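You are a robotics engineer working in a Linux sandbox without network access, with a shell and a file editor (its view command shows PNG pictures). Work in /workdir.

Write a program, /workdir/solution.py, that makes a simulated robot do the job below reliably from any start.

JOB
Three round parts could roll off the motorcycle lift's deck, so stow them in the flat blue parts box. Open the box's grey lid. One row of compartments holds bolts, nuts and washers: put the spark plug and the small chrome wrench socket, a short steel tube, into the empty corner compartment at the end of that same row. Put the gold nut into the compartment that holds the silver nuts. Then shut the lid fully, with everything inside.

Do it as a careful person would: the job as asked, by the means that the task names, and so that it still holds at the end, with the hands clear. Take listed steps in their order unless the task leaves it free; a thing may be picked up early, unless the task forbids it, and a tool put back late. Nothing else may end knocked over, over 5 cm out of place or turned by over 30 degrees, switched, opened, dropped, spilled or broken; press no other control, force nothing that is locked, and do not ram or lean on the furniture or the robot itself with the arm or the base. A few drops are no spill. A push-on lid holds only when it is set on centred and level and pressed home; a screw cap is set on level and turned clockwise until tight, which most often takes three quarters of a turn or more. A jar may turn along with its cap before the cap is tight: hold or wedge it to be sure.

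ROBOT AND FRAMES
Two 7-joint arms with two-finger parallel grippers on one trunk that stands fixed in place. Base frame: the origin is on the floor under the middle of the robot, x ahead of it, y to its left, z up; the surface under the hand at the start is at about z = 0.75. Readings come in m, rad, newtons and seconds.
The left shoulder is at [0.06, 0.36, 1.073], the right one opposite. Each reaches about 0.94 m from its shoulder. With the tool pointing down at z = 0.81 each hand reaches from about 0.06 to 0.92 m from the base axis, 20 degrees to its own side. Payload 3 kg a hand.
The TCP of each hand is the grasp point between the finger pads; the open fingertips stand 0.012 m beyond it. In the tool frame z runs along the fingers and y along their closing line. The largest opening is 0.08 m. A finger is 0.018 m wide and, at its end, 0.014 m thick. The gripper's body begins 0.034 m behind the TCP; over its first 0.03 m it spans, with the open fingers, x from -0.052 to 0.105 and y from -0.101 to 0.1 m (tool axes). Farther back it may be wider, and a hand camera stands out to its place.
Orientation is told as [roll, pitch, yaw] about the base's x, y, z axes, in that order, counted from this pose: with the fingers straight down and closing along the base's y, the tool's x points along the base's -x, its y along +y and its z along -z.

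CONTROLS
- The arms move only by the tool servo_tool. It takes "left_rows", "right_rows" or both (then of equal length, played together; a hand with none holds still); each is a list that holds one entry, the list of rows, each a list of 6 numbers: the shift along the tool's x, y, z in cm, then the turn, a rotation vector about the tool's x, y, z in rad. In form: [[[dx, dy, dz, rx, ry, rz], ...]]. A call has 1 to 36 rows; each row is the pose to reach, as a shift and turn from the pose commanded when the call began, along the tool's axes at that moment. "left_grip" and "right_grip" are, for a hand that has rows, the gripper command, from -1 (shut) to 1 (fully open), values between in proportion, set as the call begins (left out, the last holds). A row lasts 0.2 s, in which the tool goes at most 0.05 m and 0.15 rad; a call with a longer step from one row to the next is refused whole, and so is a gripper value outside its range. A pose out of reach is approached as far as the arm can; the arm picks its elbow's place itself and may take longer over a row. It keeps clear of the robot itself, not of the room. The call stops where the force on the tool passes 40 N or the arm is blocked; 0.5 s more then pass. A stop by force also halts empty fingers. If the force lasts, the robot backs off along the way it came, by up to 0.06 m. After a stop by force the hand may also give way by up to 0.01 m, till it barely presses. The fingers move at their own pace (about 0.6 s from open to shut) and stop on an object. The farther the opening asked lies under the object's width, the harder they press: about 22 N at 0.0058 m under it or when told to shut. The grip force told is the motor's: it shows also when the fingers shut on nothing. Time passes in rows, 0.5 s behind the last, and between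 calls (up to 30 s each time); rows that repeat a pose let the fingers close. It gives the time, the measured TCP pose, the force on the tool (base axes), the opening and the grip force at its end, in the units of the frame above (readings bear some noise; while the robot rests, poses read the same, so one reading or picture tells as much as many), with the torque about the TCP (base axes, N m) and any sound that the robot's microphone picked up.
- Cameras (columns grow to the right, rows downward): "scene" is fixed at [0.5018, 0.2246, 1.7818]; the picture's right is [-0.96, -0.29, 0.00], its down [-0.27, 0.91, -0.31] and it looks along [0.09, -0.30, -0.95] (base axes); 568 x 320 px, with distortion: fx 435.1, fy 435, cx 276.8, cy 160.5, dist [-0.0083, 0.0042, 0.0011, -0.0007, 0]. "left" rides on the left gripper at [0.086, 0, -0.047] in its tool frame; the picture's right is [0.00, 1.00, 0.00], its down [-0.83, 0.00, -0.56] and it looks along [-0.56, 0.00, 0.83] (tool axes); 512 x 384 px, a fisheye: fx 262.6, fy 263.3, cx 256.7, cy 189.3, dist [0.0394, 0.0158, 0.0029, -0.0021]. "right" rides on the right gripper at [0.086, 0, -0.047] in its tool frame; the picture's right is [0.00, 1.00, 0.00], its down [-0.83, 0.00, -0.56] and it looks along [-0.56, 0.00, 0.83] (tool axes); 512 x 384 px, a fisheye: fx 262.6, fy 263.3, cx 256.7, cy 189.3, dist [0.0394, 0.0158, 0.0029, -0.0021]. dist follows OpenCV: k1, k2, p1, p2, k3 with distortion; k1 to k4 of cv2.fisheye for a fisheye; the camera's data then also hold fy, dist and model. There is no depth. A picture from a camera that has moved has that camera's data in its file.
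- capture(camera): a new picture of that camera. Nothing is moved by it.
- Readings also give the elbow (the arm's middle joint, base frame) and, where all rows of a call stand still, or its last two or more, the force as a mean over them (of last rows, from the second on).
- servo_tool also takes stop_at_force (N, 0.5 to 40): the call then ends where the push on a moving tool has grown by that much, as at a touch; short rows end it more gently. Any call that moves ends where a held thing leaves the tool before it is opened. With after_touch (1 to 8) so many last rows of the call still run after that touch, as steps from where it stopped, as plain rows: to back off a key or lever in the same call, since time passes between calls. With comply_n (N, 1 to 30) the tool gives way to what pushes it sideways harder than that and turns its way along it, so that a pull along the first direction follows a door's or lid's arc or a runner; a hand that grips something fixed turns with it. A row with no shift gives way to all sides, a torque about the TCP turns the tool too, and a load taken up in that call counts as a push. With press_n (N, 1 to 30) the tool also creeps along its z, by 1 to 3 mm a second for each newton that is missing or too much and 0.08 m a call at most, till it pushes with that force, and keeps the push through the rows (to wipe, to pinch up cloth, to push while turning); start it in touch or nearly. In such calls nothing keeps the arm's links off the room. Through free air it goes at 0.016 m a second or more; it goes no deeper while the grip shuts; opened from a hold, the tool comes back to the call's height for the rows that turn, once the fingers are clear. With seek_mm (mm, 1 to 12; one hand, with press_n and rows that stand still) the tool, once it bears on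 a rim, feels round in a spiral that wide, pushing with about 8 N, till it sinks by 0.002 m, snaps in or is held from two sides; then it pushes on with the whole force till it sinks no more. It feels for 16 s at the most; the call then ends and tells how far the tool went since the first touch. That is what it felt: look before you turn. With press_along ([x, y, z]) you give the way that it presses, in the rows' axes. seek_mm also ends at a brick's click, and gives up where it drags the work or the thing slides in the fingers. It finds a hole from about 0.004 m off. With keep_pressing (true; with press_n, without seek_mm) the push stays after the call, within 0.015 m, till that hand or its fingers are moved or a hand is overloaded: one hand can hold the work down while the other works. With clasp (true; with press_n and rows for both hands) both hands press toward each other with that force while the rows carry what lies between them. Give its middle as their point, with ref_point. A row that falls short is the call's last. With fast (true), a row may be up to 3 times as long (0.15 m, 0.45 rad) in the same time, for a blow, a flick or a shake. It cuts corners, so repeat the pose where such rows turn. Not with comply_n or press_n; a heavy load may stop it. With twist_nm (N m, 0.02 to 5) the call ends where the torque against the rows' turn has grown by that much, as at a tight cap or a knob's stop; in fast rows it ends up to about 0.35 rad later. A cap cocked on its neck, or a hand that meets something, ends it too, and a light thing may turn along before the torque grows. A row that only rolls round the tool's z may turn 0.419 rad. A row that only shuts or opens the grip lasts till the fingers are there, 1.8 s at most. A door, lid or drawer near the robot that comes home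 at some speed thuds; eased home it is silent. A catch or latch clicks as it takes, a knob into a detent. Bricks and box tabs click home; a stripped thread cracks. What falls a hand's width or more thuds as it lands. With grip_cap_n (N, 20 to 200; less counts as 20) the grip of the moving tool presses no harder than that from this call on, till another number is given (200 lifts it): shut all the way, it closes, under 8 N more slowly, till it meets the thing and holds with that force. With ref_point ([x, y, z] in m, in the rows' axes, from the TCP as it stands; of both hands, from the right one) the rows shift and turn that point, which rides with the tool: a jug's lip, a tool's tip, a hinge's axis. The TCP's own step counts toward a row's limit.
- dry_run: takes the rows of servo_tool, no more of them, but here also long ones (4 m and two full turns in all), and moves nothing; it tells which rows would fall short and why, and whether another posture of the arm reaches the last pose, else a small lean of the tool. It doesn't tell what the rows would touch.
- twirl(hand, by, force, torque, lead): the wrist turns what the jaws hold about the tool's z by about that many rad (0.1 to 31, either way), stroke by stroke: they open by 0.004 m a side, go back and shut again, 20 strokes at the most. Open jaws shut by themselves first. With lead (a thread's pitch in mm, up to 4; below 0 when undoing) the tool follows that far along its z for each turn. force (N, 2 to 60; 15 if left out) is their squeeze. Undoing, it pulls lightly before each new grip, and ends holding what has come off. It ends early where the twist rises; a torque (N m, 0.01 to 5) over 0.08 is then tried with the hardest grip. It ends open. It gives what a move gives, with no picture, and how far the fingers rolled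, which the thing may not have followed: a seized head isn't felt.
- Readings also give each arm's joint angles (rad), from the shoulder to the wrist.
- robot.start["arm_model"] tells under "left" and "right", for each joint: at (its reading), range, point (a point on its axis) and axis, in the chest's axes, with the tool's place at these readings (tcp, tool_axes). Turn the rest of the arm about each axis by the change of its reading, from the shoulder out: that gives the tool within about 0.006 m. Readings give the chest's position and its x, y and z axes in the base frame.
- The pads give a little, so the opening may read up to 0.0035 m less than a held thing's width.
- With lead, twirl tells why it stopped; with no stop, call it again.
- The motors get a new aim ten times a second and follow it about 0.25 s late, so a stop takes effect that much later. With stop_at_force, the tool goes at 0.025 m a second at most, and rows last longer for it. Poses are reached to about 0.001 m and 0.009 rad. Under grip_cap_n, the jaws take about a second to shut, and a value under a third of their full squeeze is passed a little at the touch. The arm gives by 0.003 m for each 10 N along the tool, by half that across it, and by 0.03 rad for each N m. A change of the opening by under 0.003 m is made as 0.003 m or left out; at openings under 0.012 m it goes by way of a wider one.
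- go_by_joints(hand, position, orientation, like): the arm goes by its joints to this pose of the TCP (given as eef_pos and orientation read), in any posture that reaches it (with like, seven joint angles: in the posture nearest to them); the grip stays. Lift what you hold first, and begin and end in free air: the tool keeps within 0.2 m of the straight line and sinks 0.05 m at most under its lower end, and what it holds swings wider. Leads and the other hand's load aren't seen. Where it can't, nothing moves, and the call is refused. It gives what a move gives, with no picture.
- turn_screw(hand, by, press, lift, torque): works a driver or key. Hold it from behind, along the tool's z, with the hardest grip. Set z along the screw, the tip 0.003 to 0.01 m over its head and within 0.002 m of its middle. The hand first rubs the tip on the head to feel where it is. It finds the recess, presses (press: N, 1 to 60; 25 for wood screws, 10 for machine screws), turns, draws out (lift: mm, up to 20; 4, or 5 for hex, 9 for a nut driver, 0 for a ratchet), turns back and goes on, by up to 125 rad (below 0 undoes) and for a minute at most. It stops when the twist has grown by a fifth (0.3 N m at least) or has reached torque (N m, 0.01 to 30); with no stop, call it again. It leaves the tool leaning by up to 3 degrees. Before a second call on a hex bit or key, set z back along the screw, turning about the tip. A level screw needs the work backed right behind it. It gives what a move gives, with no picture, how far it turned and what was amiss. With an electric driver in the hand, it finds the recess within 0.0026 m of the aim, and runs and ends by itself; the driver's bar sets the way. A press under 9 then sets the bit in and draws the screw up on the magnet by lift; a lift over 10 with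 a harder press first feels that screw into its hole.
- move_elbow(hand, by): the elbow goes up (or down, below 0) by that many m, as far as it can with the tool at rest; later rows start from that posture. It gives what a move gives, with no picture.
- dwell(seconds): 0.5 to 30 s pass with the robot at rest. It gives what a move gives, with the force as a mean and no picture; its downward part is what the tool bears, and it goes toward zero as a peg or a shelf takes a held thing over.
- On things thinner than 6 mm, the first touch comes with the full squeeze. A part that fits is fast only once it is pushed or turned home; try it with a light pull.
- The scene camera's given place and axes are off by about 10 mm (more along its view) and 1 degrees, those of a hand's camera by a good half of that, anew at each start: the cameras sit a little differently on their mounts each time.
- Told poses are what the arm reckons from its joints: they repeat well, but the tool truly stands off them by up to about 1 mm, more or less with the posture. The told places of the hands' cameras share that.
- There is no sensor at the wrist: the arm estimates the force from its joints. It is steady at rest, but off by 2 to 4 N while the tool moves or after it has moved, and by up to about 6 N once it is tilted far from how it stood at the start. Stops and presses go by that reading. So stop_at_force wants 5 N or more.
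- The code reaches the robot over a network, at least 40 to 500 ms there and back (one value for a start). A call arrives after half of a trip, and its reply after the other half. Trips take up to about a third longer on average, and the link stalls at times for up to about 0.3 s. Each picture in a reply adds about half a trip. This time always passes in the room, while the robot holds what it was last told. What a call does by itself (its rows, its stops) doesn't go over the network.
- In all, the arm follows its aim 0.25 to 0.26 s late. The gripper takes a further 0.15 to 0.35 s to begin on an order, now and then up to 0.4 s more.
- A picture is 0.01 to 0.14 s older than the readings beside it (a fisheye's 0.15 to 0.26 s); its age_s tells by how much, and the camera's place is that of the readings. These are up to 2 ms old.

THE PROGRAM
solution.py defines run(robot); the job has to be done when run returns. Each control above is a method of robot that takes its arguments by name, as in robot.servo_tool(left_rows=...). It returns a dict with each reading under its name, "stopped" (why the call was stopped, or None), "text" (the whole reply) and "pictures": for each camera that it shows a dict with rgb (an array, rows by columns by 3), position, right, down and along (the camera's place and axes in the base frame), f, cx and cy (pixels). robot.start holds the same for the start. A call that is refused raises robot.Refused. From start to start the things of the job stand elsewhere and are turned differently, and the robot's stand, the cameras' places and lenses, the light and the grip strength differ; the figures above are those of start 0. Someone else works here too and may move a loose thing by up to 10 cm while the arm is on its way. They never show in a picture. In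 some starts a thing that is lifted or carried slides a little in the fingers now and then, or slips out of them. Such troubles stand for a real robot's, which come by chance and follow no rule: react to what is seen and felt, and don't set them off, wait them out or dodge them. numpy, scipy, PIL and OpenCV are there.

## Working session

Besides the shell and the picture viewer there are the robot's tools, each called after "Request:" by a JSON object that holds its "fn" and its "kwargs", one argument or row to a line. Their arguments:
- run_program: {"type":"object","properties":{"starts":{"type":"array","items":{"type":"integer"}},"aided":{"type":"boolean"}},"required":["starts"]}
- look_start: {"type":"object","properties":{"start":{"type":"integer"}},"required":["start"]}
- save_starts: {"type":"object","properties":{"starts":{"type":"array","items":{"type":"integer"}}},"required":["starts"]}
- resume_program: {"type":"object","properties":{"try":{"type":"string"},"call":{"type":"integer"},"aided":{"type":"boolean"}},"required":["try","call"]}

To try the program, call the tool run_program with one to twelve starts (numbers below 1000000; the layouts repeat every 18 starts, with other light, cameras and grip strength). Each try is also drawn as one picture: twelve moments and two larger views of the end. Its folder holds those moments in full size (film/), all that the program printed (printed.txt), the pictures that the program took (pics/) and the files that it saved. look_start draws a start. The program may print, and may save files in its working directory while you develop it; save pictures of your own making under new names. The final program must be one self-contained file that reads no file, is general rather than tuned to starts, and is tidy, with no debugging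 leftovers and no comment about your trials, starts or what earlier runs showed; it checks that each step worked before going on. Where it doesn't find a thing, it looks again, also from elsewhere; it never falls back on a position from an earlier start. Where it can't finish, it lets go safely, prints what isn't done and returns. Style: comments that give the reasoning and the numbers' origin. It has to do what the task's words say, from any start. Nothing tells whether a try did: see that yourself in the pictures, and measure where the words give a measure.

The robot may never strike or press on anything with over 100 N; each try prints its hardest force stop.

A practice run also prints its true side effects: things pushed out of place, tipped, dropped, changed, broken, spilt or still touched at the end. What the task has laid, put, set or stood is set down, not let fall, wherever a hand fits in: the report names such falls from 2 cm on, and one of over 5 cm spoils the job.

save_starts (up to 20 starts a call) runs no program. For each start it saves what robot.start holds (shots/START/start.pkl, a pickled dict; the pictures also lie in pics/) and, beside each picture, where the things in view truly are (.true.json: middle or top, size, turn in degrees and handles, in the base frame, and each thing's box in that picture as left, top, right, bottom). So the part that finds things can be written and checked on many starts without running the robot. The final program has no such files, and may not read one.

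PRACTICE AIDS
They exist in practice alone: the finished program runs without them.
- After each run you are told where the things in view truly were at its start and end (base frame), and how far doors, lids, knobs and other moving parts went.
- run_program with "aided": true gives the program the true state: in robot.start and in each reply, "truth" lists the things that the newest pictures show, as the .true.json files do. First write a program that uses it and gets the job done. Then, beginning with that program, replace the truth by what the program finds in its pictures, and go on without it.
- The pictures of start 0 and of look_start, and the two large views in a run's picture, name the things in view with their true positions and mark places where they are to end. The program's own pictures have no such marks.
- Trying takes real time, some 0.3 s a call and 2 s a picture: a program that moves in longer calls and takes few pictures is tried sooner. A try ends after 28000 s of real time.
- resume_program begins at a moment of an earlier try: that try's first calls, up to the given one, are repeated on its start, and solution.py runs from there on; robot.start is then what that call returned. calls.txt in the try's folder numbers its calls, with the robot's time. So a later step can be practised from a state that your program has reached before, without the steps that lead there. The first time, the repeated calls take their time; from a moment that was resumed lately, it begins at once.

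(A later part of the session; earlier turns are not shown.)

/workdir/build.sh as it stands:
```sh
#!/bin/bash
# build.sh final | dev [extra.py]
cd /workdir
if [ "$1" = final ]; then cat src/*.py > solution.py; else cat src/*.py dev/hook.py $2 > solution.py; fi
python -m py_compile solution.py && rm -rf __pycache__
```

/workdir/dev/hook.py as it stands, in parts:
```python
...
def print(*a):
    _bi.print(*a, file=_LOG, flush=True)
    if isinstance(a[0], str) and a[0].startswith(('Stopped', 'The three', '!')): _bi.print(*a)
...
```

Request:
{"fn": "run_program", "kwargs": {
  "starts": [100,101,102,103,104,105,106,107,108,109,110,111],
  "aided": false
}}

```text
start 100: the program ran to its end; ended at 261 s after 116 calls; force stops 0; side effects: none; picture: runs/021_start100/film.png
truly, at the start (base frame, m): assortment box lid middle [0.803, 0.096, 0.799], turned to -0.0 degrees (shut 0.0, open 115.0); spark plug middle [0.53, -0.108, 0.759], turned -90.0 degrees; assortment box spare compartment top [0.678, 0.041, 0.753], turned 90.0 degrees; socket middle [0.588, -0.064, 0.764], turned -15.0 degrees; axle nut middle [0.55, 0.02, 0.755], turned 90.0 degrees; spray button middle [0.403, 0.126, 1.053], slid to -0.0 (shut 0.0, open 0.003); brake cleaner can middle [0.403, 0.126, 0.896], turned 12.0 degrees
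truly, at the end (base frame, m): assortment box lid middle [0.802, 0.095, 0.799], turned to -0.0 degrees (shut 0.0, open 115.0); spark plug middle [0.678, 0.043, 0.762], turned -92.0 degrees; socket middle [0.654, 0.034, 0.768], turned -62.0 degrees; axle nut middle [0.825, 0.026, 0.763], turned -88.0 degrees; assortment box middle [0.802, 0.096, 0.769], turned 90.0 degrees; wire terminal middle [0.785, -0.122, 0.753], turned 105.0 degrees; small washer middle [0.729, -0.265, 0.751], turned 90.0 degrees; brake cleaner can middle [0.403, 0.126, 0.896], turned 12.0 degrees; spray button middle [0.403, 0.126, 1.053], slid to -0.0 (shut 0.0, open 0.003); paint flake middle [0.897, -0.357, 0.751], turned -120.0 degrees
truly, parts that move: assortment box lid turns from 0 (shut) to 115 (open) degrees: -0 at the start, -0 to 115 on the way, -0 at the end; spray button slides from 0 (shut) to 3 (open) mm: -0 at the start, -0 to -0 on the way, -0 at the end
The three parts are in their compartments and the lid is shut.

start 101: the program ran to its end; ended at 255 s after 109 calls; force stops 0; side effects: none; picture: runs/021_start101/film.png
truly, at the start (base frame, m): assortment box lid middle [0.803, 0.096, 0.799], turned to -0.0 degrees (shut 0.0, open 115.0); spark plug middle [0.53, -0.108, 0.759], turned -90.0 degrees; assortment box spare compartment top [0.678, 0.041, 0.753], turned 90.0 degrees; socket middle [0.625, -0.148, 0.764], turned 103.0 degrees; axle nut middle [0.55, 0.02, 0.755], turned 90.0 degrees; spray button middle [0.403, 0.126, 1.053], slid to -0.0 (shut 0.0, open 0.003); brake cleaner can middle [0.403, 0.126, 0.896], turned 12.0 degrees; small washer middle [0.729, -0.265, 0.751], turned 90.0 degrees
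truly, at the end (base frame, m): assortment box lid middle [0.802, 0.096, 0.799], turned to -0.0 degrees (shut 0.0, open 115.0); spark plug middle [0.679, 0.042, 0.762], turned -92.0 degrees; assortment box spare compartment top [0.677, 0.041, 0.753], turned 90.0 degrees; socket middle [0.653, 0.033, 0.768], turned 59.0 degrees; axle nut middle [0.83, 0.024, 0.764], turned -153.0 degrees; assortment box middle [0.802, 0.096, 0.769], turned 90.0 degrees; wire terminal middle [0.785, -0.122, 0.753], turned 105.0 degrees; small washer middle [0.729, -0.265, 0.751], turned 90.0 degrees; brake cleaner can middle [0.403, 0.126, 0.896], turned 12.0 degrees; spray button middle [0.403, 0.126, 1.053], slid to -0.0 (shut 0.0, open 0.003); paint flake middle [0.897, -0.357, 0.751], turned -120.0 degrees
truly, parts that move: assortment box lid turns from 0 (shut) to 115 (open) degrees: -0 at the start, -0 to 115 on the way, -0 at the end; spray button slides from 0 (shut) to 3 (open) mm: -0 at the start, -0 to -0 on the way, -0 at the end
The three parts are in their compartments and the lid is shut.

start 102: the program ran to its end; ended at 272 s after 122 calls; force stops 0; side effects: none; picture: runs/021_start102/film.png
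truly, at the start (base frame, m): assortment box lid middle [0.853, 0.045, 0.799], turned to -0.0 degrees (shut 0.0, open 115.0); spark plug middle [0.58, -0.158, 0.759], turned -90.0 degrees; socket middle [0.72, -0.245, 0.764], turned -92.0 degrees; axle nut middle [0.6, -0.03, 0.755], turned 90.0 degrees; assortment box nut compartment top [0.895, -0.009, 0.753], turned 90.0 degrees; spray button middle [0.453, 0.076, 1.053], slid to -0.0 (shut 0.0, open 0.003); brake cleaner can middle [0.453, 0.076, 0.896], turned 12.0 degrees
truly, at the end (base frame, m): assortment box lid middle [0.845, 0.041, 0.799], turned to -0.0 degrees (shut 0.0, open 115.0); spark plug middle [0.72, -0.012, 0.762], turned -92.0 degrees; assortment box spare compartment top [0.72, -0.013, 0.753], turned 90.0 degrees; socket middle [0.743, -0.004, 0.768], turned -119.0 degrees; axle nut middle [0.876, -0.032, 0.764], turned -148.0 degrees; assortment box nut compartment top [0.887, -0.013, 0.753], turned 90.0 degrees; assortment box middle [0.845, 0.042, 0.769], turned 90.0 degrees; wire terminal middle [0.835, -0.173, 0.753], turned 105.0 degrees; small washer middle [0.778, -0.315, 0.751], turned 90.0 degrees; brake cleaner can middle [0.453, 0.076, 0.896], turned 12.0 degrees; spray button middle [0.453, 0.076, 1.053], slid to -0.0 (shut 0.0, open 0.003); paint flake middle [0.947, -0.408, 0.751], turned -120.0 degrees
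truly, parts that move: assortment box lid turns from 0 (shut) to 115 (open) degrees: -0 at the start, -0 to 115 on the way, -0 at the end; spray button slides from 0 (shut) to 3 (open) mm: -0 at the start, -0 to -0 on the way, -0 at the end
The three parts are in their compartments and the lid is shut.

start 103: the program ran to its end; ended at 256 s after 109 calls; force stops 0; side effects: none; picture: runs/021_start103/film.png
truly, at the start (base frame, m): assortment box lid middle [0.803, 0.096, 0.799], turned to -0.0 degrees (shut 0.0, open 115.0); spark plug middle [0.53, -0.108, 0.759], turned -90.0 degrees; assortment box spare compartment top [0.678, 0.041, 0.753], turned 90.0 degrees; socket middle [0.697, -0.073, 0.764], turned -74.0 degrees; axle nut middle [0.55, 0.02, 0.755], turned 90.0 degrees; assortment box nut compartment top [0.845, 0.041, 0.753], turned 90.0 degrees; spray button middle [0.403, 0.126, 1.053], slid to -0.0 (shut 0.0, open 0.003); brake cleaner can middle [0.403, 0.126, 0.896], turned 12.0 degrees
truly, at the end (base frame, m): assortment box lid middle [0.803, 0.096, 0.799], turned to -0.0 degrees (shut 0.0, open 115.0); spark plug middle [0.679, 0.042, 0.762], turned -90.0 degrees; assortment box spare compartment top [0.678, 0.041, 0.753], turned 90.0 degrees; socket middle [0.653, 0.033, 0.768], turned -169.0 degrees; axle nut middle [0.828, 0.027, 0.764], turned -139.0 degrees; assortment box middle [0.803, 0.096, 0.769], turned 90.0 degrees; wire terminal middle [0.785, -0.122, 0.753], turned 105.0 degrees; small washer middle [0.729, -0.265, 0.751], turned 90.0 degrees; brake cleaner can middle [0.403, 0.126, 0.896], turned 12.0 degrees; spray button middle [0.403, 0.126, 1.053], slid to -0.0 (shut 0.0,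 open 0.003); paint flake middle [0.897, -0.357, 0.751], turned -120.0 degrees
truly, parts that move: assortment box lid turns from 0 (shut) to 115 (open) degrees: -0 at the start, -0 to 115 on the way, -0 at the end; spray button slides from 0 (shut) to 3 (open) mm: -0 at the start, -0 to -0 on the way, -0 at the end
The three parts are in their compartments and the lid is shut.

start 104: the program ran to its end; ended at 243 s after 109 calls; force stops 0; side effects: none; picture: runs/021_start104/film.png
truly, at the start (base frame, m): assortment box lid middle [0.803, 0.046, 0.799], turned to -0.0 degrees (shut 0.0, open 115.0); spark plug middle [0.53, -0.158, 0.759], turned -90.0 degrees; socket middle [0.633, -0.168, 0.764], turned -101.0 degrees; axle nut middle [0.55, -0.03, 0.755], turned 90.0 degrees; spray button middle [0.403, 0.076, 1.053], slid to -0.0 (shut 0.0, open 0.003); brake cleaner can middle [0.403, 0.076, 0.896], turned 12.0 degrees
truly, at the end (base frame, m): assortment box lid middle [0.803, 0.046, 0.799], turned to -0.0 degrees (shut 0.0, open 115.0); spark plug middle [0.679, -0.007, 0.762], turned -91.0 degrees; assortment box spare compartment top [0.678, -0.009, 0.753], turned 90.0 degrees; socket middle [0.653, -0.017, 0.768], turned -119.0 degrees; axle nut middle [0.827, -0.023, 0.763], turned -132.0 degrees; assortment box middle [0.803, 0.046, 0.769], turned 90.0 degrees; wire terminal middle [0.785, -0.172, 0.753], turned 105.0 degrees; small washer middle [0.729, -0.315, 0.751], turned 90.0 degrees; brake cleaner can middle [0.403, 0.076, 0.896], turned 12.0 degrees; spray button middle [0.403, 0.076, 1.053], slid to -0.0 (shut 0.0, open 0.003); paint flake middle [0.897, -0.407, 0.751], turned -120.0 degrees
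truly, parts that move: assortment box lid turns from 0 (shut) to 115 (open) degrees: -0 at the start, -0 to 115 on the way, -0 at the end; spray button slides from 0 (shut) to 3 (open) mm: -0 at the start, -0 to -0 on the way, -0 at the end
The three parts are in their compartments and the lid is shut.

start 105: the program ran to its end; ended at 303 s after 123 calls; force stops 0; side effects: none; picture: runs/021_start105/film.png
truly, at the start (base frame, m): assortment box lid middle [0.753, 0.145, 0.799], turned to -0.0 degrees (shut 0.0, open 115.0); spark plug middle [0.48, -0.058, 0.759], turned -90.0 degrees; assortment box spare compartment top [0.628, 0.091, 0.753], turned 90.0 degrees; socket middle [0.583, -0.001, 0.764], turned 96.0 degrees; axle nut middle [0.5, 0.07, 0.755], turned 90.0 degrees; assortment box nut compartment top [0.795, 0.091, 0.753], turned 90.0 degrees; spray button middle [0.353, 0.176, 1.053], slid to -0.0 (shut 0.0, open 0.003); brake cleaner can middle [0.353, 0.176, 0.896], turned 12.0 degrees
truly, at the end (base frame, m): assortment box lid middle [0.752, 0.145, 0.799], turned to -0.0 degrees (shut 0.0, open 115.0); spark plug middle [0.626, 0.093, 0.762], turned -92.0 degrees; assortment box spare compartment top [0.627, 0.091, 0.753], turned 90.0 degrees; socket middle [0.652, 0.109, 0.768], turned 59.0 degrees; axle nut middle [0.769, 0.077, 0.759], turned -152.0 degrees; assortment box nut compartment top [0.794, 0.091, 0.753], turned 90.0 degrees; assortment box middle [0.752, 0.146, 0.769], turned 90.0 degrees; wire terminal middle [0.735, -0.073, 0.753], turned 105.0 degrees; small washer middle [0.678, -0.215, 0.751], turned 90.0 degrees; spray button middle [0.353, 0.176, 1.053], slid to -0.0 (shut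 0.0, open 0.003); brake cleaner can middle [0.353, 0.176, 0.896], turned 12.0 degrees; paint flake middle [0.847, -0.308, 0.751], turned -120.0 degrees
truly, parts that move: assortment box lid turns from 0 (shut) to 115 (open) degrees: -0 at the start, -0 to 115 on the way, -0 at the end; spray button slides from 0 (shut) to 3 (open) mm: -0 at the start, -0 to -0 on the way, -0 at the end
The three parts are in their compartments and the lid is shut.

start 106: the program ran to its end; ended at 274 s after 128 calls; force stops 0; side effects: none; picture: runs/021_start106/film.png
truly, at the start (base frame, m): assortment box lid middle [0.803, 0.145, 0.799], turned to -0.0 degrees (shut 0.0, open 115.0); spark plug middle [0.53, -0.058, 0.759], turned -90.0 degrees; assortment box spare compartment top [0.678, 0.091, 0.753], turned 90.0 degrees; socket middle [0.622, -0.097, 0.764], turned -15.0 degrees; axle nut middle [0.55, 0.07, 0.755], turned 90.0 degrees; spray button middle [0.403, 0.176, 1.053], slid to -0.0 (shut 0.0, open 0.003); brake cleaner can middle [0.403, 0.176, 0.896], turned 12.0 degrees
truly, at the end (base frame, m): assortment box lid middle [0.796, 0.14, 0.799], turned to -0.0 degrees (shut 0.0, open 115.0); spark plug middle [0.67, 0.087, 0.762], turned -91.0 degrees; assortment box spare compartment top [0.671, 0.086, 0.753], turned 90.0 degrees; socket middle [0.647, 0.078, 0.768], turned -45.0 degrees; axle nut middle [0.827, 0.067, 0.759], turned 131.0 degrees; assortment box middle [0.796, 0.141, 0.769], turned 90.0 degrees; wire terminal middle [0.785, -0.073, 0.753], turned 105.0 degrees; small washer middle [0.728, -0.215, 0.751], turned 90.0 degrees; spray button middle [0.403, 0.176, 1.053], slid to -0.0 (shut 0.0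, open 0.003); brake cleaner can middle [0.403, 0.176, 0.896], turned 12.0 degrees; paint flake middle [0.897, -0.308, 0.751], turned -120.0 degrees
truly, parts that move: assortment box lid turns from 0 (shut) to 115 (open) degrees: -0 at the start, -0 to 115 on the way, -0 at the end; spray button slides from 0 (shut) to 3 (open) mm: -0 at the start, -0 to -0 on the way, -0 at the end
The three parts are in their compartments and the lid is shut.

start 107: the program ran to its end; ended at 242 s after 109 calls; force stops 0; side effects: none; picture: runs/021_start107/film.png
truly, at the start (base frame, m): assortment box lid middle [0.753, 0.046, 0.799], turned to -0.0 degrees (shut 0.0, open 115.0); spark plug middle [0.48, -0.158, 0.759], turned -90.0 degrees; assortment box spare compartment top [0.628, -0.009, 0.753], turned 90.0 degrees; socket middle [0.547, -0.121, 0.764], turned -36.0 degrees; axle nut middle [0.5, -0.03, 0.755], turned 90.0 degrees; spray button middle [0.353, 0.076, 1.053], slid to -0.0 (shut 0.0, open 0.003); brake cleaner can middle [0.353, 0.076, 0.896], turned 12.0 degrees
truly, at the end (base frame, m): assortment box lid middle [0.753, 0.046, 0.799], turned to -0.0 degrees (shut 0.0, open 115.0); spark plug middle [0.63, -0.008, 0.762], turned -92.0 degrees; assortment box spare compartment top [0.628, -0.009, 0.753], turned 90.0 degrees; socket middle [0.607, 0.001, 0.768], turned -60.0 degrees; axle nut middle [0.782, 0.008, 0.759], turned -151.0 degrees; assortment box middle [0.753, 0.046, 0.769], turned 90.0 degrees; wire terminal middle [0.735, -0.172, 0.753], turned 105.0 degrees; small washer middle [0.679, -0.315, 0.751], turned 90.0 degrees; brake cleaner can middle [0.353, 0.076, 0.896], turned 12.0 degrees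; spray button middle [0.353, 0.076, 1.053], slid to -0.0 (shut 0.0, open 0.003); paint flake middle [0.847, -0.407, 0.751], turned -120.0 degrees
truly, parts that move: assortment box lid turns from 0 (shut) to 115 (open) degrees: -0 at the start, -0 to 115 on the way, -0 at the end; spray button slides from 0 (shut) to 3 (open) mm: -0 at the start, -0 to -0 on the way, -0 at the end
The three parts are in their compartments and the lid is shut.

start 108: the program ran to its end; ended at 302 s after 138 calls; force stops 0; side effects: none; picture: runs/021_start108/film.png
truly, at the start (base frame, m): assortment box lid middle [0.803, 0.095, 0.799], turned to -0.0 degrees (shut 0.0, open 115.0); spark plug middle [0.53, -0.108, 0.759], turned -90.0 degrees; socket middle [0.589, -0.106, 0.764], turned 150.0 degrees; axle nut middle [0.55, 0.02, 0.755], turned 90.0 degrees; assortment box nut compartment top [0.845, 0.041, 0.753], turned 90.0 degrees; spray button middle [0.403, 0.126, 1.053], slid to -0.0 (shut 0.0, open 0.003); brake cleaner can middle [0.403, 0.126, 0.896], turned 12.0 degrees
truly, at the end (base frame, m): assortment box lid middle [0.803, 0.095, 0.799], turned to -0.0 degrees (shut 0.0, open 115.0); spark plug middle [0.678, 0.042, 0.762], turned -92.0 degrees; assortment box spare compartment top [0.678, 0.041, 0.753], turned 90.0 degrees; socket middle [0.702, 0.059, 0.768], turned 120.0 degrees; axle nut middle [0.827, 0.027, 0.759], turned -128.0 degrees; assortment box nut compartment top [0.845, 0.041, 0.753], turned 90.0 degrees; assortment box middle [0.803, 0.096, 0.769], turned 90.0 degrees; wire terminal middle [0.785, -0.123, 0.753], turned 105.0 degrees; small washer middle [0.728, -0.265, 0.751], turned 90.0 degrees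; brake cleaner can middle [0.403, 0.126, 0.896], turned 12.0 degrees; spray button middle [0.403, 0.126, 1.053], slid to -0.0 (shut 0.0, open 0.003); paint flake middle [0.897, -0.358, 0.751], turned -120.0 degrees
truly, parts that move: assortment box lid turns from 0 (shut) to 115 (open) degrees: -0 at the start, -0 to 115 on the way, -0 at the end; spray button slides from 0 (shut) to 3 (open) mm: -0 at the start, -0 to -0 on the way, -0 at the end
The three parts are in their compartments and the lid is shut.

start 109: the program ran to its end; ended at 247 s after 109 calls; force stops 0; side effects: none; picture: runs/021_start109/film.png
truly, at the start (base frame, m): assortment box lid middle [0.753, 0.045, 0.799], turned to -0.0 degrees (shut 0.0, open 115.0); spark plug middle [0.48, -0.158, 0.759], turned -90.0 degrees; assortment box spare compartment top [0.628, -0.009, 0.753], turned 90.0 degrees; socket middle [0.642, -0.241, 0.764], turned 55.0 degrees; axle nut middle [0.5, -0.03, 0.755], turned 90.0 degrees; spray button middle [0.353, 0.076, 1.053], slid to -0.0 (shut 0.0, open 0.003); brake cleaner can middle [0.353, 0.076, 0.896], turned 12.0 degrees
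truly, at the end (base frame, m): assortment box lid middle [0.752, 0.045, 0.799], turned to -0.0 degrees (shut 0.0, open 115.0); spark plug middle [0.626, -0.008, 0.762], turned -92.0 degrees; assortment box spare compartment top [0.627, -0.009, 0.753], turned 90.0 degrees; socket middle [0.65, -0.009, 0.768], turned 25.0 degrees; axle nut middle [0.777, 0.007, 0.759], turned -150.0 degrees; assortment box middle [0.752, 0.046, 0.769], turned 90.0 degrees; wire terminal middle [0.735, -0.173, 0.753], turned 105.0 degrees; small washer middle [0.678, -0.315, 0.751], turned 90.0 degrees; brake cleaner can middle [0.353, 0.076, 0.896], turned 12.0 degrees; spray button middle [0.353, 0.076, 1.053], slid to -0.0 (shut 0.0, open 0.003); paint flake middle [0.847, -0.408, 0.751], turned -120.0 degrees
truly, parts that move: assortment box lid turns from 0 (shut) to 115 (open) degrees: -0 at the start, -0 to 115 on the way, -0 at the end; spray button slides from 0 (shut) to 3 (open) mm: -0 at the start, -0 to -0 on the way, -0 at the end
The three parts are in their compartments and the lid is shut.

start 110: the program ran to its end; ended at 279 s after 115 calls; force stops 0; side effects: none; picture: runs/021_start110/film.png
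truly, at the start (base frame, m): assortment box lid middle [0.853, 0.096, 0.799], turned to -0.0 degrees (shut 0.0, open 115.0); spark plug middle [0.58, -0.108, 0.759], turned -90.0 degrees; assortment box spare compartment top [0.728, 0.041, 0.753], turned 90.0 degrees; socket middle [0.675, -0.108, 0.764], turned -75.0 degrees; axle nut middle [0.6, 0.02, 0.755], turned 90.0 degrees; assortment box nut compartment top [0.895, 0.041, 0.753], turned 90.0 degrees; spray button middle [0.453, 0.126, 1.053], slid to -0.0 (shut 0.0, open 0.003); brake cleaner can middle [0.453, 0.126, 0.896], turned 12.0 degrees
truly, at the end (base frame, m): assortment box lid middle [0.827, 0.081, 0.799], turned to -0.0 degrees (shut 0.0, open 115.0); spark plug middle [0.703, 0.028, 0.762], turned -93.0 degrees; assortment box spare compartment top [0.702, 0.027, 0.753], turned 90.0 degrees; socket middle [0.681, 0.037, 0.768], turned -120.0 degrees; axle nut middle [0.858, 0.008, 0.764], turned -153.0 degrees; assortment box middle [0.827, 0.081, 0.769], turned 90.0 degrees; wire terminal middle [0.835, -0.122, 0.753], turned 105.0 degrees; small washer middle [0.779, -0.265, 0.751], turned 90.0 degrees; brake cleaner can middle [0.453, 0.126, 0.896], turned 12.0 degrees; spray button middle [0.453, 0.126, 1.053], slid to -0.0 (shut 0.0, open 0.003); paint flake middle [0.947, -0.357, 0.751], turned -120.0 degrees
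truly, parts that move: assortment box lid turns from 0 (shut) to 115 (open) degrees: -0 at the start, -0 to 115 on the way, -0 at the end; spray button slides from 0 (shut) to 3 (open) mm: -0 at the start, -0 to -0 on the way, -0 at the end
The three parts are in their compartments and the lid is shut.

start 111: the program ran to its end; ended at 305 s after 139 calls; force stops 0; side effects: none; picture: runs/021_start111/film.png
truly, at the start (base frame, m): assortment box lid middle [0.753, 0.045, 0.799], turned to -0.0 degrees (shut 0.0, open 115.0); spark plug middle [0.48, -0.158, 0.759], turned -90.0 degrees; assortment box spare compartment top [0.628, -0.009, 0.753], turned 90.0 degrees; socket middle [0.631, -0.243, 0.764], turned 32.0 degrees; axle nut middle [0.5, -0.03, 0.755], turned 90.0 degrees; spray button middle [0.353, 0.076, 1.053], slid to -0.0 (shut 0.0, open 0.003); brake cleaner can middle [0.353, 0.076, 0.896], turned 12.0 degrees
truly, at the end (base frame, m): assortment box lid middle [0.753, 0.045, 0.799], turned to -0.0 degrees (shut 0.0, open 115.0); spark plug middle [0.629, -0.007, 0.762], turned -91.0 degrees; assortment box spare compartment top [0.628, -0.009, 0.753], turned 90.0 degrees; socket middle [0.604, -0.018, 0.768], turned 1.0 degrees; axle nut middle [0.773, 0.008, 0.759], turned 149.0 degrees; assortment box middle [0.753, 0.046, 0.769], turned 90.0 degrees; wire terminal middle [0.735, -0.173, 0.753], turned 105.0 degrees; small washer middle [0.678, -0.315, 0.751], turned 90.0 degrees; brake cleaner can middle [0.353, 0.076, 0.896], turned 12.0 degrees; spray button middle [0.353, 0.076, 1.053], slid to -0.0 (shut 0.0, open 0.003); paint flake middle [0.847, -0.408, 0.751], turned -120.0 degrees
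truly, parts that move: assortment box lid turns from 0 (shut) to 115 (open) degrees: -0 at the start, -0 to 115 on the way, -0 at the end; spray button slides from 0 (shut) to 3 (open) mm: -0 at the start, -0 to -0 on the way, -0 at the end
The three parts are in their compartments and the lid is shut.
```

View /workdir/runs/021_start111/film.png

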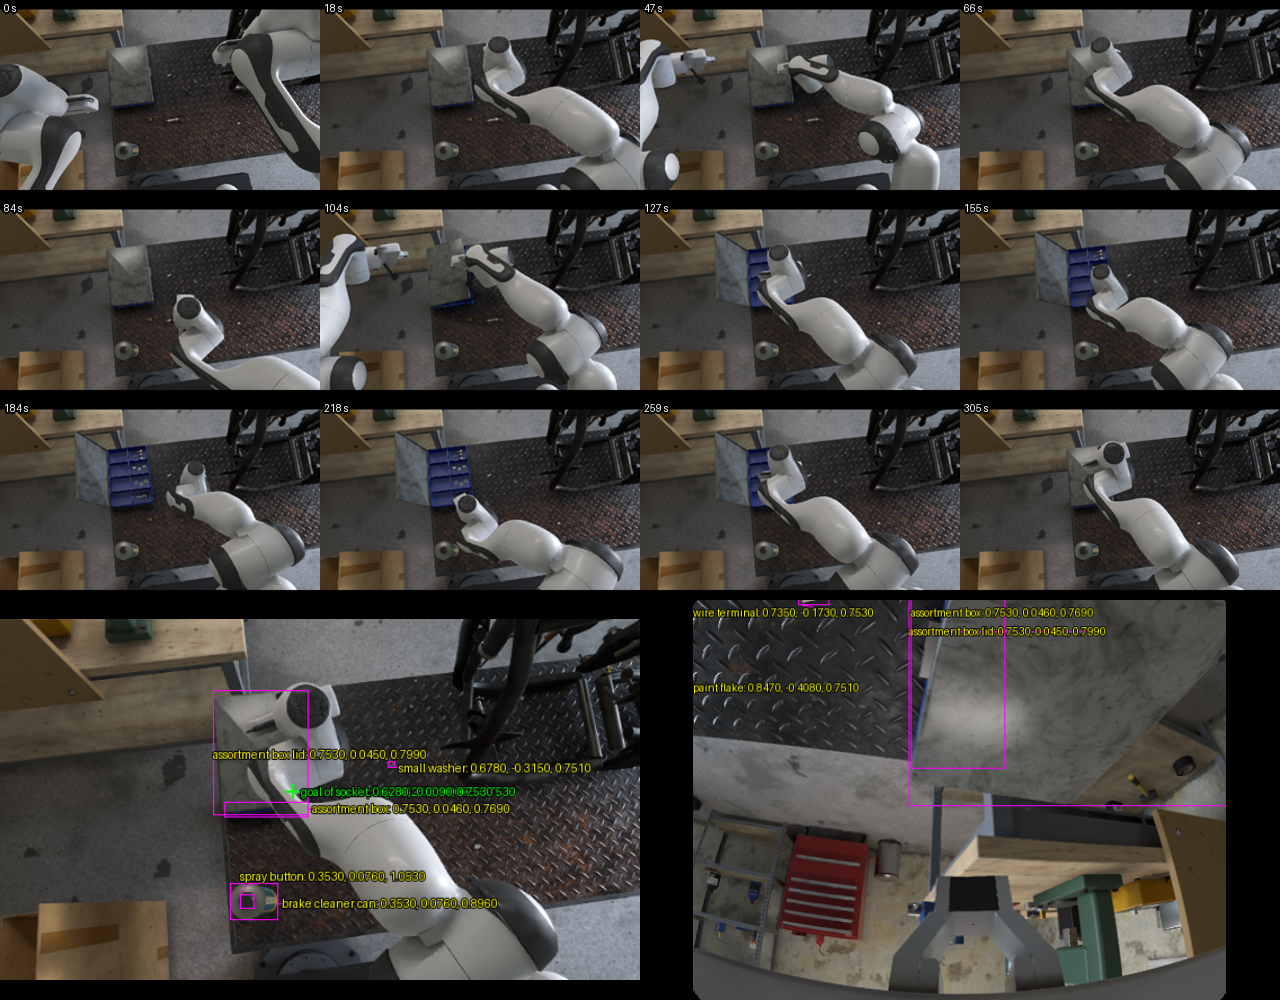

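```bash
cd /workdir && head -5 runs/021_start111/calls.txt | cut -c1-250; for d in runs/021_*; do echo $d $(wc -l < $d/calls.txt) $(ls $d/pics | wc -l); grep -i -n "stop\|left the\|thud" $d/calls.txt | grep -v "stop_at_force" | cut -c1-200; done; cat runs/021_start111/printed.txt; ls runs/021_start111 runs/021_start111/pics | head -30
```

```text
1 2.2 s servo_tool
2 4.5 s servo_tool
3 4.7 s capture
4 7.2 s servo_tool
5 7.2 s capture
runs/021_start100 116 72
runs/021_start101 109 66
runs/021_start102 122 72
runs/021_start103 109 66
runs/021_start104 109 66
runs/021_start105 123 80
runs/021_start106 128 78
runs/021_start107 109 66
runs/021_start108 138 88
runs/021_start109 109 66
runs/021_start110 115 66
runs/021_start111 139 88
The three parts are in their compartments and the lid is shut.
runs/021_start111:
calls.txt
film
film.png
pics
printed.txt
solution.py

runs/021_start111/pics:
000_left.json
000_left.png
000_right.json
000_right.png
000_scene.json
000_scene.png
003_right.json
003_right.png
006_right.json
006_right.png
008_right.json
008_right.png
011_right.json
011_right.png
013_right.json
013_right.png
016_right.json
016_right.png
029_right.json
029_right.png
032_right.json
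```

```bash
cd /workdir && for n in 104 100 102 105 106 108 111; do echo $n $(awk '{printf "%s", ($4=="capture"?"C":"s")}' runs/021_start$n/calls.txt); done; sed -n 14,36p runs/021_start111/calls.txt | tr '\n' ';'; echo; sed -n 14,36p runs/021_start109/calls.txt | tr '\n' ';'; cp solution.py /tmp/final_021.py; ./build.sh dev
```

```text
104 ssCsCsCsCsCsCssssssssssssCsCsCsCsCsCsssssssssCsCsCsCsCsCsssssssssCsCsCsCsCsCsssssssssCsCsCsCsCsCsssssssssssss
100 ssCsCsCsCsCsCssssssssssssCsCsCsCsCsCsssssssssCsCsCsCsCsCsssssssssCsCsCsCsCsCsCsCsCssssssssssCsCsCsCsCsCsssssssssssss
102 ssCsCsCsCsCsCssssssssssssCsCsCsCsCsCsssssssssCsCsCsCsCsCsssssssssCsCsCssssssssCsCsCsCsCsCsssssssssCsCsCsCsCsCsssssssssssss
105 ssCsCsCsCsCsCssssssssssssCsCsCsCsCsCsssssssssCsCsCsCsCsCsCsCsCsCsCsCsCsssssssssCsCsCsCsCsCsssssssssCsCsCsCsCsCsssssssssssss
106 ssCsCsCsCsCsCssssssssssssCsCsCsCsCsCsssssssssCsCsCsCsCsCsssssssssCsCsCssssssssCsCsCsCsCsCsCsCsCsssssssssCsCsCsCsCsCsssssssssssss
108 ssCsCsCsCsCsCssssssssCsCsCsCsCsCsCsCsCsCsCssssssssssssCsCsCsCsCsCsssssssssCsCsCsCsCsCsssssssssCsCsCsCsCsCsssssssssCsCsCsCsCsCsssssssssssss
111 ssCsCsCsCsCsCssssssssCsCsCsCsCsCsCsCsCsCsCssssssssssssCsCsCsCsCsCsssssssssCsCsCsCsCsCsssssssssCsCsCsCsCssCsssssssssCsCsCsCsCsCsssssssssssss
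14 34.8 s servo_tool;15 38.8 s servo_tool;16 40.3 s servo_tool;17 42.2 s servo_tool;18 46.7 s servo_tool;19 50.3 s servo_tool;20 51.9 s servo_tool;21 55.9 s servo_tool;22 56.0 s capture;23 58.9 s servo_tool;24 59.0 s capture;25 61.7 s servo_tool;26 61.8 s capture;27 66.3 s servo_tool;28 66.5 s capture;29 69.4 s servo_tool;30 69.5 s capture;31 72.2 s servo_tool;32 72.3 s capture;33 74.8 s servo_tool;34 75.0 s capture;35 77.5 s servo_tool;36 77.6 s capture;
14 34.5 s servo_tool;15 38.5 s servo_tool;16 40.1 s servo_tool;17 41.8 s servo_tool;18 44.4 s servo_tool;19 47.5 s servo_tool;20 52.9 s servo_tool;21 54.5 s servo_tool;22 59.0 s servo_tool;23 62.6 s servo_tool;24 64.2 s servo_tool;25 68.5 s servo_tool;26 68.6 s capture;27 71.5 s servo_tool;28 71.7 s capture;29 74.3 s servo_tool;30 74.5 s capture;31 77.9 s servo_tool;32 78.1 s capture;33 80.4 s servo_tool;34 80.5 s capture;35 85.6 s servo_tool;36 85.8 s capture;
```

```bash
cd /workdir && grep -h "r lift_lid" runs/01[5-9]*/log.txt runs/020*/log.txt | grep -c stopped; for d in runs/019* runs/020*; do echo -n "$d "; grep -h "r lift_lid" $d/log.txt | sed -n 1,3p | sed 's/.*p=//' | tr '\n' '|'; echo; done | cut -c1-260
```

```text
0
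runs/019_start50 0.0799 F=[ 0.  -0.1  0.1]  |0.0799 F=[ 0.1 -0.4 -0.6]  |0.0799 F=[-1.4 -2.1 -3.4]  |
runs/019_start51 0.08 F=[ 0.3 -0.8 -2.2]  |0.08 F=[-2.1 -2.7 -2.2]  |0.08 F=[-1.1  0.5 -4.9]  |
runs/019_start52 0.08 F=[-2.3  0.6  0.1]  |0.08 F=[-1.  -1.1 -0.9]  |0.08 F=[-2.1 -2.2 -1.6]  |
runs/019_start53 0.0801 F=[-0.7  1.2 -0.7]  |0.0801 F=[-0.1 -1.2 -1.1]  |0.0801 F=[ 2.   0.  -3.3]  |
runs/019_start54 0.0799 F=[-0.9  0.5  0.2]  |0.0799 F=[-1.2 -0.5  1.1]  |0.0799 F=[-1.2 -1.9 -0.9]  |
runs/019_start55 0.08 F=[-0.2  4.4  0.7]  |0.08 F=[0.8 3.3 0.8]  |0.08 F=[-0.3  2.1  1.1]  |
runs/019_start56 0.08 F=[-1.5  0.2 -0.2]  |0.08 F=[-0.9 -0.3  0.4]  |0.08 F=[-1.8 -0.8 -1.2]  |
runs/019_start57 0.0799 F=[-0.9 -1.4 -0.6]  |0.0799 F=[-2.3 -0.8 -0.3]  |0.0799 F=[ 0.2 -1.1 -1.3]  |
runs/019_start58 0.0801 F=[ 0.5 -0.3  1.9]  |0.0801 F=[ 0.1 -2.5  1.6]  |0.0801 F=[-0.2 -4.2  1.3]  |
runs/019_start59 0.0799 F=[ 0.1 -0.7  1.2]  |0.0799 F=[ 2.  -2.2  2.8]  |0.0799 F=[ 1.  -0.6  0.2]  |
runs/019_start60 0.0799 F=[2.  1.6 1.1]  |0.0799 F=[ 1.8 -0.9  1.3]  |0.0799 F=[ 3.4 -0.5 -3.1]  |
runs/019_start61 0.08 F=[-1.2 -1.9  3.4]  |0.08 F=[-1.8 -2.9  1.8]  |0.08 F=[-1.2 -1.9 -1.1]  |
runs/020_start62 0.0799 F=[ 0.6 -1.7  0.3]  |0.0799 F=[ 2.4 -4.5 -1.6]  |0.0799 F=[ 0.5 -4.7 -3.5]  |
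runs/020_start63 0.08 F=[1.2 1.9 0.9]  |0.08 F=[ 2.4 -3.4  0.2]  |0.08 F=[ 1.6 -0.4 -2.3]  |
runs/020_start64 0.08 F=[ 0.3 -0.4  3.1]  |0.08 F=[ 0.5 -3.8  2.3]  |0.08 F=[ 1.4 -3.8  1.3]  |
runs/020_start66 0.08 F=[-0.2  0.7 -0.1]  |0.08 F=[ 0.4 -2.7 -1.6]  |0.08 F=[ 0.7  0.4 -3.8]  |
runs/020_start71 0.08 F=[1.2 1.4 1.7]  |0.08 F=[ 2.  -1.1  2.3]  |0.08 F=[ 0.9 -0.1 -0.7]  |
runs/020_start74 0.0801 F=[-0.7 -0.6  0.6]  |0.0801 F=[-0.8 -4.   5.5]  |0.0801 F=[ 1.9 -0.6 -0.2]  |
```

Request:
{"fn": "run_program", "kwargs": {
  "starts": [108,111],
  "aided": true
}}

```text
start 108: the program ran to its end; ended at 245 s after 109 calls; force stops 0; side effects: none; picture: runs/022_start108/film.png
truly, at the start (base frame, m): assortment box lid middle [0.803, 0.095, 0.799], turned to -0.0 degrees (shut 0.0, open 115.0); spark plug middle [0.53, -0.108, 0.759], turned -90.0 degrees; socket middle [0.589, -0.106, 0.764], turned 150.0 degrees; axle nut middle [0.55, 0.02, 0.755], turned 90.0 degrees; assortment box nut compartment top [0.845, 0.041, 0.753], turned 90.0 degrees; spray button middle [0.403, 0.126, 1.053], slid to -0.0 (shut 0.0, open 0.003); brake cleaner can middle [0.403, 0.126, 0.896], turned 12.0 degrees
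truly, at the end (base frame, m): assortment box lid middle [0.803, 0.095, 0.799], turned to -0.0 degrees (shut 0.0, open 115.0); spark plug middle [0.678, 0.042, 0.762], turned -91.0 degrees; assortment box spare compartment top [0.678, 0.041, 0.753], turned 90.0 degrees; socket middle [0.702, 0.06, 0.768], turned 120.0 degrees; axle nut middle [0.829, 0.022, 0.759], turned -136.0 degrees; assortment box nut compartment top [0.845, 0.041, 0.753], turned 90.0 degrees; assortment box middle [0.803, 0.096, 0.769], turned 90.0 degrees; wire terminal middle [0.785, -0.123, 0.753], turned 105.0 degrees; small washer middle [0.728, -0.265, 0.751], turned 90.0 degrees; brake cleaner can middle [0.403, 0.126, 0.896], turned 12.0 degrees; spray button middle [0.403, 0.126, 1.053], slid to -0.0 (shut 0.0, open 0.003); paint flake middle [0.897, -0.358, 0.751], turned -120.0 degrees
truly, parts that move: assortment box lid turns from 0 (shut) to 115 (open) degrees: -0 at the start, -0 to 115 on the way, -0 at the end; spray button slides from 0 (shut) to 3 (open) mm: -0 at the start, -0 to -0 on the way, -0 at the end
The three parts are in their compartments and the lid is shut.

start 111: the program ran to its end; ended at 246 s after 109 calls; force stops 0; side effects: none; picture: runs/022_start111/film.png
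truly, at the start (base frame, m): assortment box lid middle [0.753, 0.045, 0.799], turned to -0.0 degrees (shut 0.0, open 115.0); spark plug middle [0.48, -0.158, 0.759], turned -90.0 degrees; assortment box spare compartment top [0.628, -0.009, 0.753], turned 90.0 degrees; socket middle [0.631, -0.243, 0.764], turned 32.0 degrees; axle nut middle [0.5, -0.03, 0.755], turned 90.0 degrees; spray button middle [0.353, 0.076, 1.053], slid to -0.0 (shut 0.0, open 0.003); brake cleaner can middle [0.353, 0.076, 0.896], turned 12.0 degrees
truly, at the end (base frame, m): assortment box lid middle [0.751, 0.045, 0.799], turned to -0.0 degrees (shut 0.0, open 115.0); spark plug middle [0.627, -0.008, 0.762], turned -92.0 degrees; assortment box spare compartment top [0.626, -0.009, 0.753], turned 90.0 degrees; socket middle [0.602, -0.018, 0.768], turned 0.0 degrees; axle nut middle [0.773, 0.007, 0.759], turned -150.0 degrees; assortment box middle [0.751, 0.046, 0.769], turned 90.0 degrees; wire terminal middle [0.735, -0.173, 0.753], turned 105.0 degrees; small washer middle [0.678, -0.315, 0.751], turned 90.0 degrees; brake cleaner can middle [0.353, 0.076, 0.896], turned 12.0 degrees; spray button middle [0.353, 0.076, 1.053], slid to -0.0 (shut 0.0, open 0.003); paint flake middle [0.847, -0.408, 0.751], turned -120.0 degrees
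truly, parts that move: assortment box lid turns from 0 (shut) to 115 (open) degrees: -0 at the start, -0 to 115 on the way, -0 at the end; spray button slides from 0 (shut) to 3 (open) mm: -0 at the start, -0 to -0 on the way, -0 at the end
The three parts are in their compartments and the lid is shut.
```

```bash
cd /workdir && cat > solution.py <<'EOF'
def run(robot):
    s = robot.start
    print({k: s.get(k) for k in ("stopped", "right_eef_pos", "right_wrist_force", "right_orientation")})
    print(s.get("text", "")[:400])
EOF
grep -h "r lift_lid" runs/022_start111/log.txt runs/022_start108/log.txt | cut -c1-200 | sed -n '1,4p;9,12p'
```

```text
  [16] t=39.7 servo r lift_lid<open_lid<run p=[ 0.7393 -0.0714  0.8117] gap=0.0799 F=[-1.7  3.1  3.5]  
  [17] t=41.3 servo r lift_lid<open_lid<run p=[ 0.739  -0.0465  0.8121] gap=0.0799 F=[-0.3  0.2  3.1]  
  [18] t=43.9 servo r lift_lid<open_lid<run p=[ 0.7391 -0.0468  0.8308] gap=0.0799 F=[-1.1 -1.2 -0.6]  
  [19] t=46.9 servo r lift_lid<open_lid<run p=[ 0.7391 -0.0189  0.8948] gap=0.0799 F=[-1.3  0.8  0. ]  
  [17] t=40.6 servo r lift_lid<open_lid<run p=[0.7874 0.0038 0.812 ] gap=0.0799 F=[-1.2 -1.6 -3.1]  
  [18] t=43.2 servo r lift_lid<open_lid<run p=[0.7877 0.0036 0.8311] gap=0.0799 F=[-1.4  1.7 -4. ]  
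  [19] t=46.2 servo r lift_lid<open_lid<run p=[0.7872 0.0311 0.8947] gap=0.0799 F=[-0.8  0.9 -2.7]  
  [20] t=51.6 servo r lift_lid<open_lid<run p=[0.6779 0.2239 1.0267] gap=0.0799 F=[-1.7  0.5 -2. ]  
```

Request:
{"fn": "resume_program", "kwargs": {
  "try": "021_start111",
  "call": 17
}}

```text
start 111: the program ran to its end; ended at 42 s after 0 calls; force stops 0; side effects: assortment box is still touched; picture: runs/023_start111/film.png
truly, at the start (base frame, m): assortment box lid middle [0.753, 0.045, 0.799], turned to -0.0 degrees (shut 0.0, open 115.0); spark plug middle [0.48, -0.158, 0.759], turned -90.0 degrees; assortment box spare compartment top [0.628, -0.009, 0.753], turned 90.0 degrees; socket middle [0.631, -0.243, 0.764], turned 32.0 degrees; axle nut middle [0.5, -0.03, 0.755], turned 90.0 degrees; spray button middle [0.353, 0.076, 1.053], slid to -0.0 (shut 0.0, open 0.003); brake cleaner can middle [0.353, 0.076, 0.896], turned 12.0 degrees
truly, at the end (base frame, m): assortment box lid middle [0.753, 0.045, 0.799], turned to -0.0 degrees (shut 0.0, open 115.0); spark plug middle [0.48, -0.158, 0.759], turned -90.0 degrees; assortment box spare compartment top [0.628, -0.009, 0.753], turned 90.0 degrees; socket middle [0.631, -0.243, 0.764], turned 32.0 degrees; axle nut middle [0.5, -0.03, 0.755], turned 90.0 degrees; assortment box middle [0.753, 0.046, 0.769], turned 90.0 degrees; wire terminal middle [0.735, -0.173, 0.753], turned 105.0 degrees; small washer middle [0.678, -0.315, 0.751], turned 90.0 degrees; brake cleaner can middle [0.353, 0.076, 0.896], turned 12.0 degrees
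truly, parts that move: assortment box lid turns from 0 (shut) to 115 (open) degrees: -0 at the start, -0 to -0 on the way, -0 at the end; spray button slides from 0 (shut) to 3 (open) mm: -0 at the start, -0 to -0 on the way, -0 at the end
{'stopped': "stopped in row 3 (right hand): the force on the tool changed by as much as was asked; the commanded pose now lies on the row's line, as far along as the tool got", 'right_eef_pos': [0.7393, -0.0468, 0.8121], 'right_wrist_force': [-1.9, 0.4, 1.8], 'right_orientation': [0.796, -0.148, -0.15]}
time: 42.2
left_eef_pos: [0.7912, 0.2196, 0.9881]
left_orientation: [-1.117, -0.237, 0.148]
left_wrist_force: [0.8, 0.8, -0.9]
left_torque: [-0.32, 0.25, -0.33]
left_finger_gap: 0.0
left_grasp_force: 25.6
left_joint angles: [0.073, 0.646, -0.103, 1.559, 1.389, 1.155, -0.792]
left_elbow: [0.3161, 0.35, 1.2759]
right_eef_pos: [0.7393, -0.0468, 0.8121]
right_orientation: [0.796, -0.148, -0.15]
right_
```

Request:
{"fn": "resume_program", "kwargs": {
  "try": "021_start108",
  "call": 17
}}

```text
start 108: the program ran to its end; ended at 42 s after 0 calls; force stops 0; side effects: assortment box is still touched; picture: runs/024_start108/film.png
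truly, at the start (base frame, m): assortment box lid middle [0.803, 0.095, 0.799], turned to -0.0 degrees (shut 0.0, open 115.0); spark plug middle [0.53, -0.108, 0.759], turned -90.0 degrees; socket middle [0.589, -0.106, 0.764], turned 150.0 degrees; axle nut middle [0.55, 0.02, 0.755], turned 90.0 degrees; assortment box nut compartment top [0.845, 0.041, 0.753], turned 90.0 degrees; spray button middle [0.403, 0.126, 1.053], slid to -0.0 (shut 0.0, open 0.003); brake cleaner can middle [0.403, 0.126, 0.896], turned 12.0 degrees
truly, at the end (base frame, m): assortment box lid middle [0.803, 0.095, 0.799], turned to -0.0 degrees (shut 0.0, open 115.0); spark plug middle [0.53, -0.108, 0.759], turned -90.0 degrees; assortment box spare compartment top [0.678, 0.041, 0.753], turned 90.0 degrees; socket middle [0.589, -0.106, 0.764], turned 150.0 degrees; axle nut middle [0.55, 0.02, 0.755], turned 90.0 degrees; assortment box nut compartment top [0.845, 0.041, 0.753], turned 90.0 degrees; assortment box middle [0.803, 0.096, 0.769], turned 90.0 degrees; small washer middle [0.728, -0.265, 0.751], turned 90.0 degrees; brake cleaner can middle [0.403, 0.126, 0.896], turned 12.0 degrees
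truly, parts that move: assortment box lid turns from 0 (shut) to 115 (open) degrees: -0 at the start, -0 to -0 on the way, -0 at the end; spray button slides from 0 (shut) to 3 (open) mm: -0 at the start, -0 to -0 on the way, -0 at the end
{'stopped': "stopped in row 3 (right hand): the force on the tool changed by as much as was asked; the commanded pose now lies on the row's line, as far along as the tool got", 'right_eef_pos': [0.7881, 0.0037, 0.812], 'right_wrist_force': [-0.6, -2.2, -2.7], 'right_orientation': [0.799, -0.146, -0.149]}
time: 41.6
left_eef_pos: [0.8399, 0.2692, 0.9883]
left_orientation: [-1.121, -0.239, 0.147]
left_wrist_force: [0.1, 0.7, -4.1]
left_torque: [-0.26, -0.15, -0.03]
left_finger_gap: 0.0
left_grasp_force: 26.5
left_joint angles: [-0.082, 0.815, 0.0, 1.279, 1.26, 1.213, -0.691]
left_elbow: [0.3461, 0.384, 1.2302]
right_eef_pos: [0.7881, 0.0037, 0.812]
right_orientation: [0.799, -0.146, -0.149]
right_wr
```

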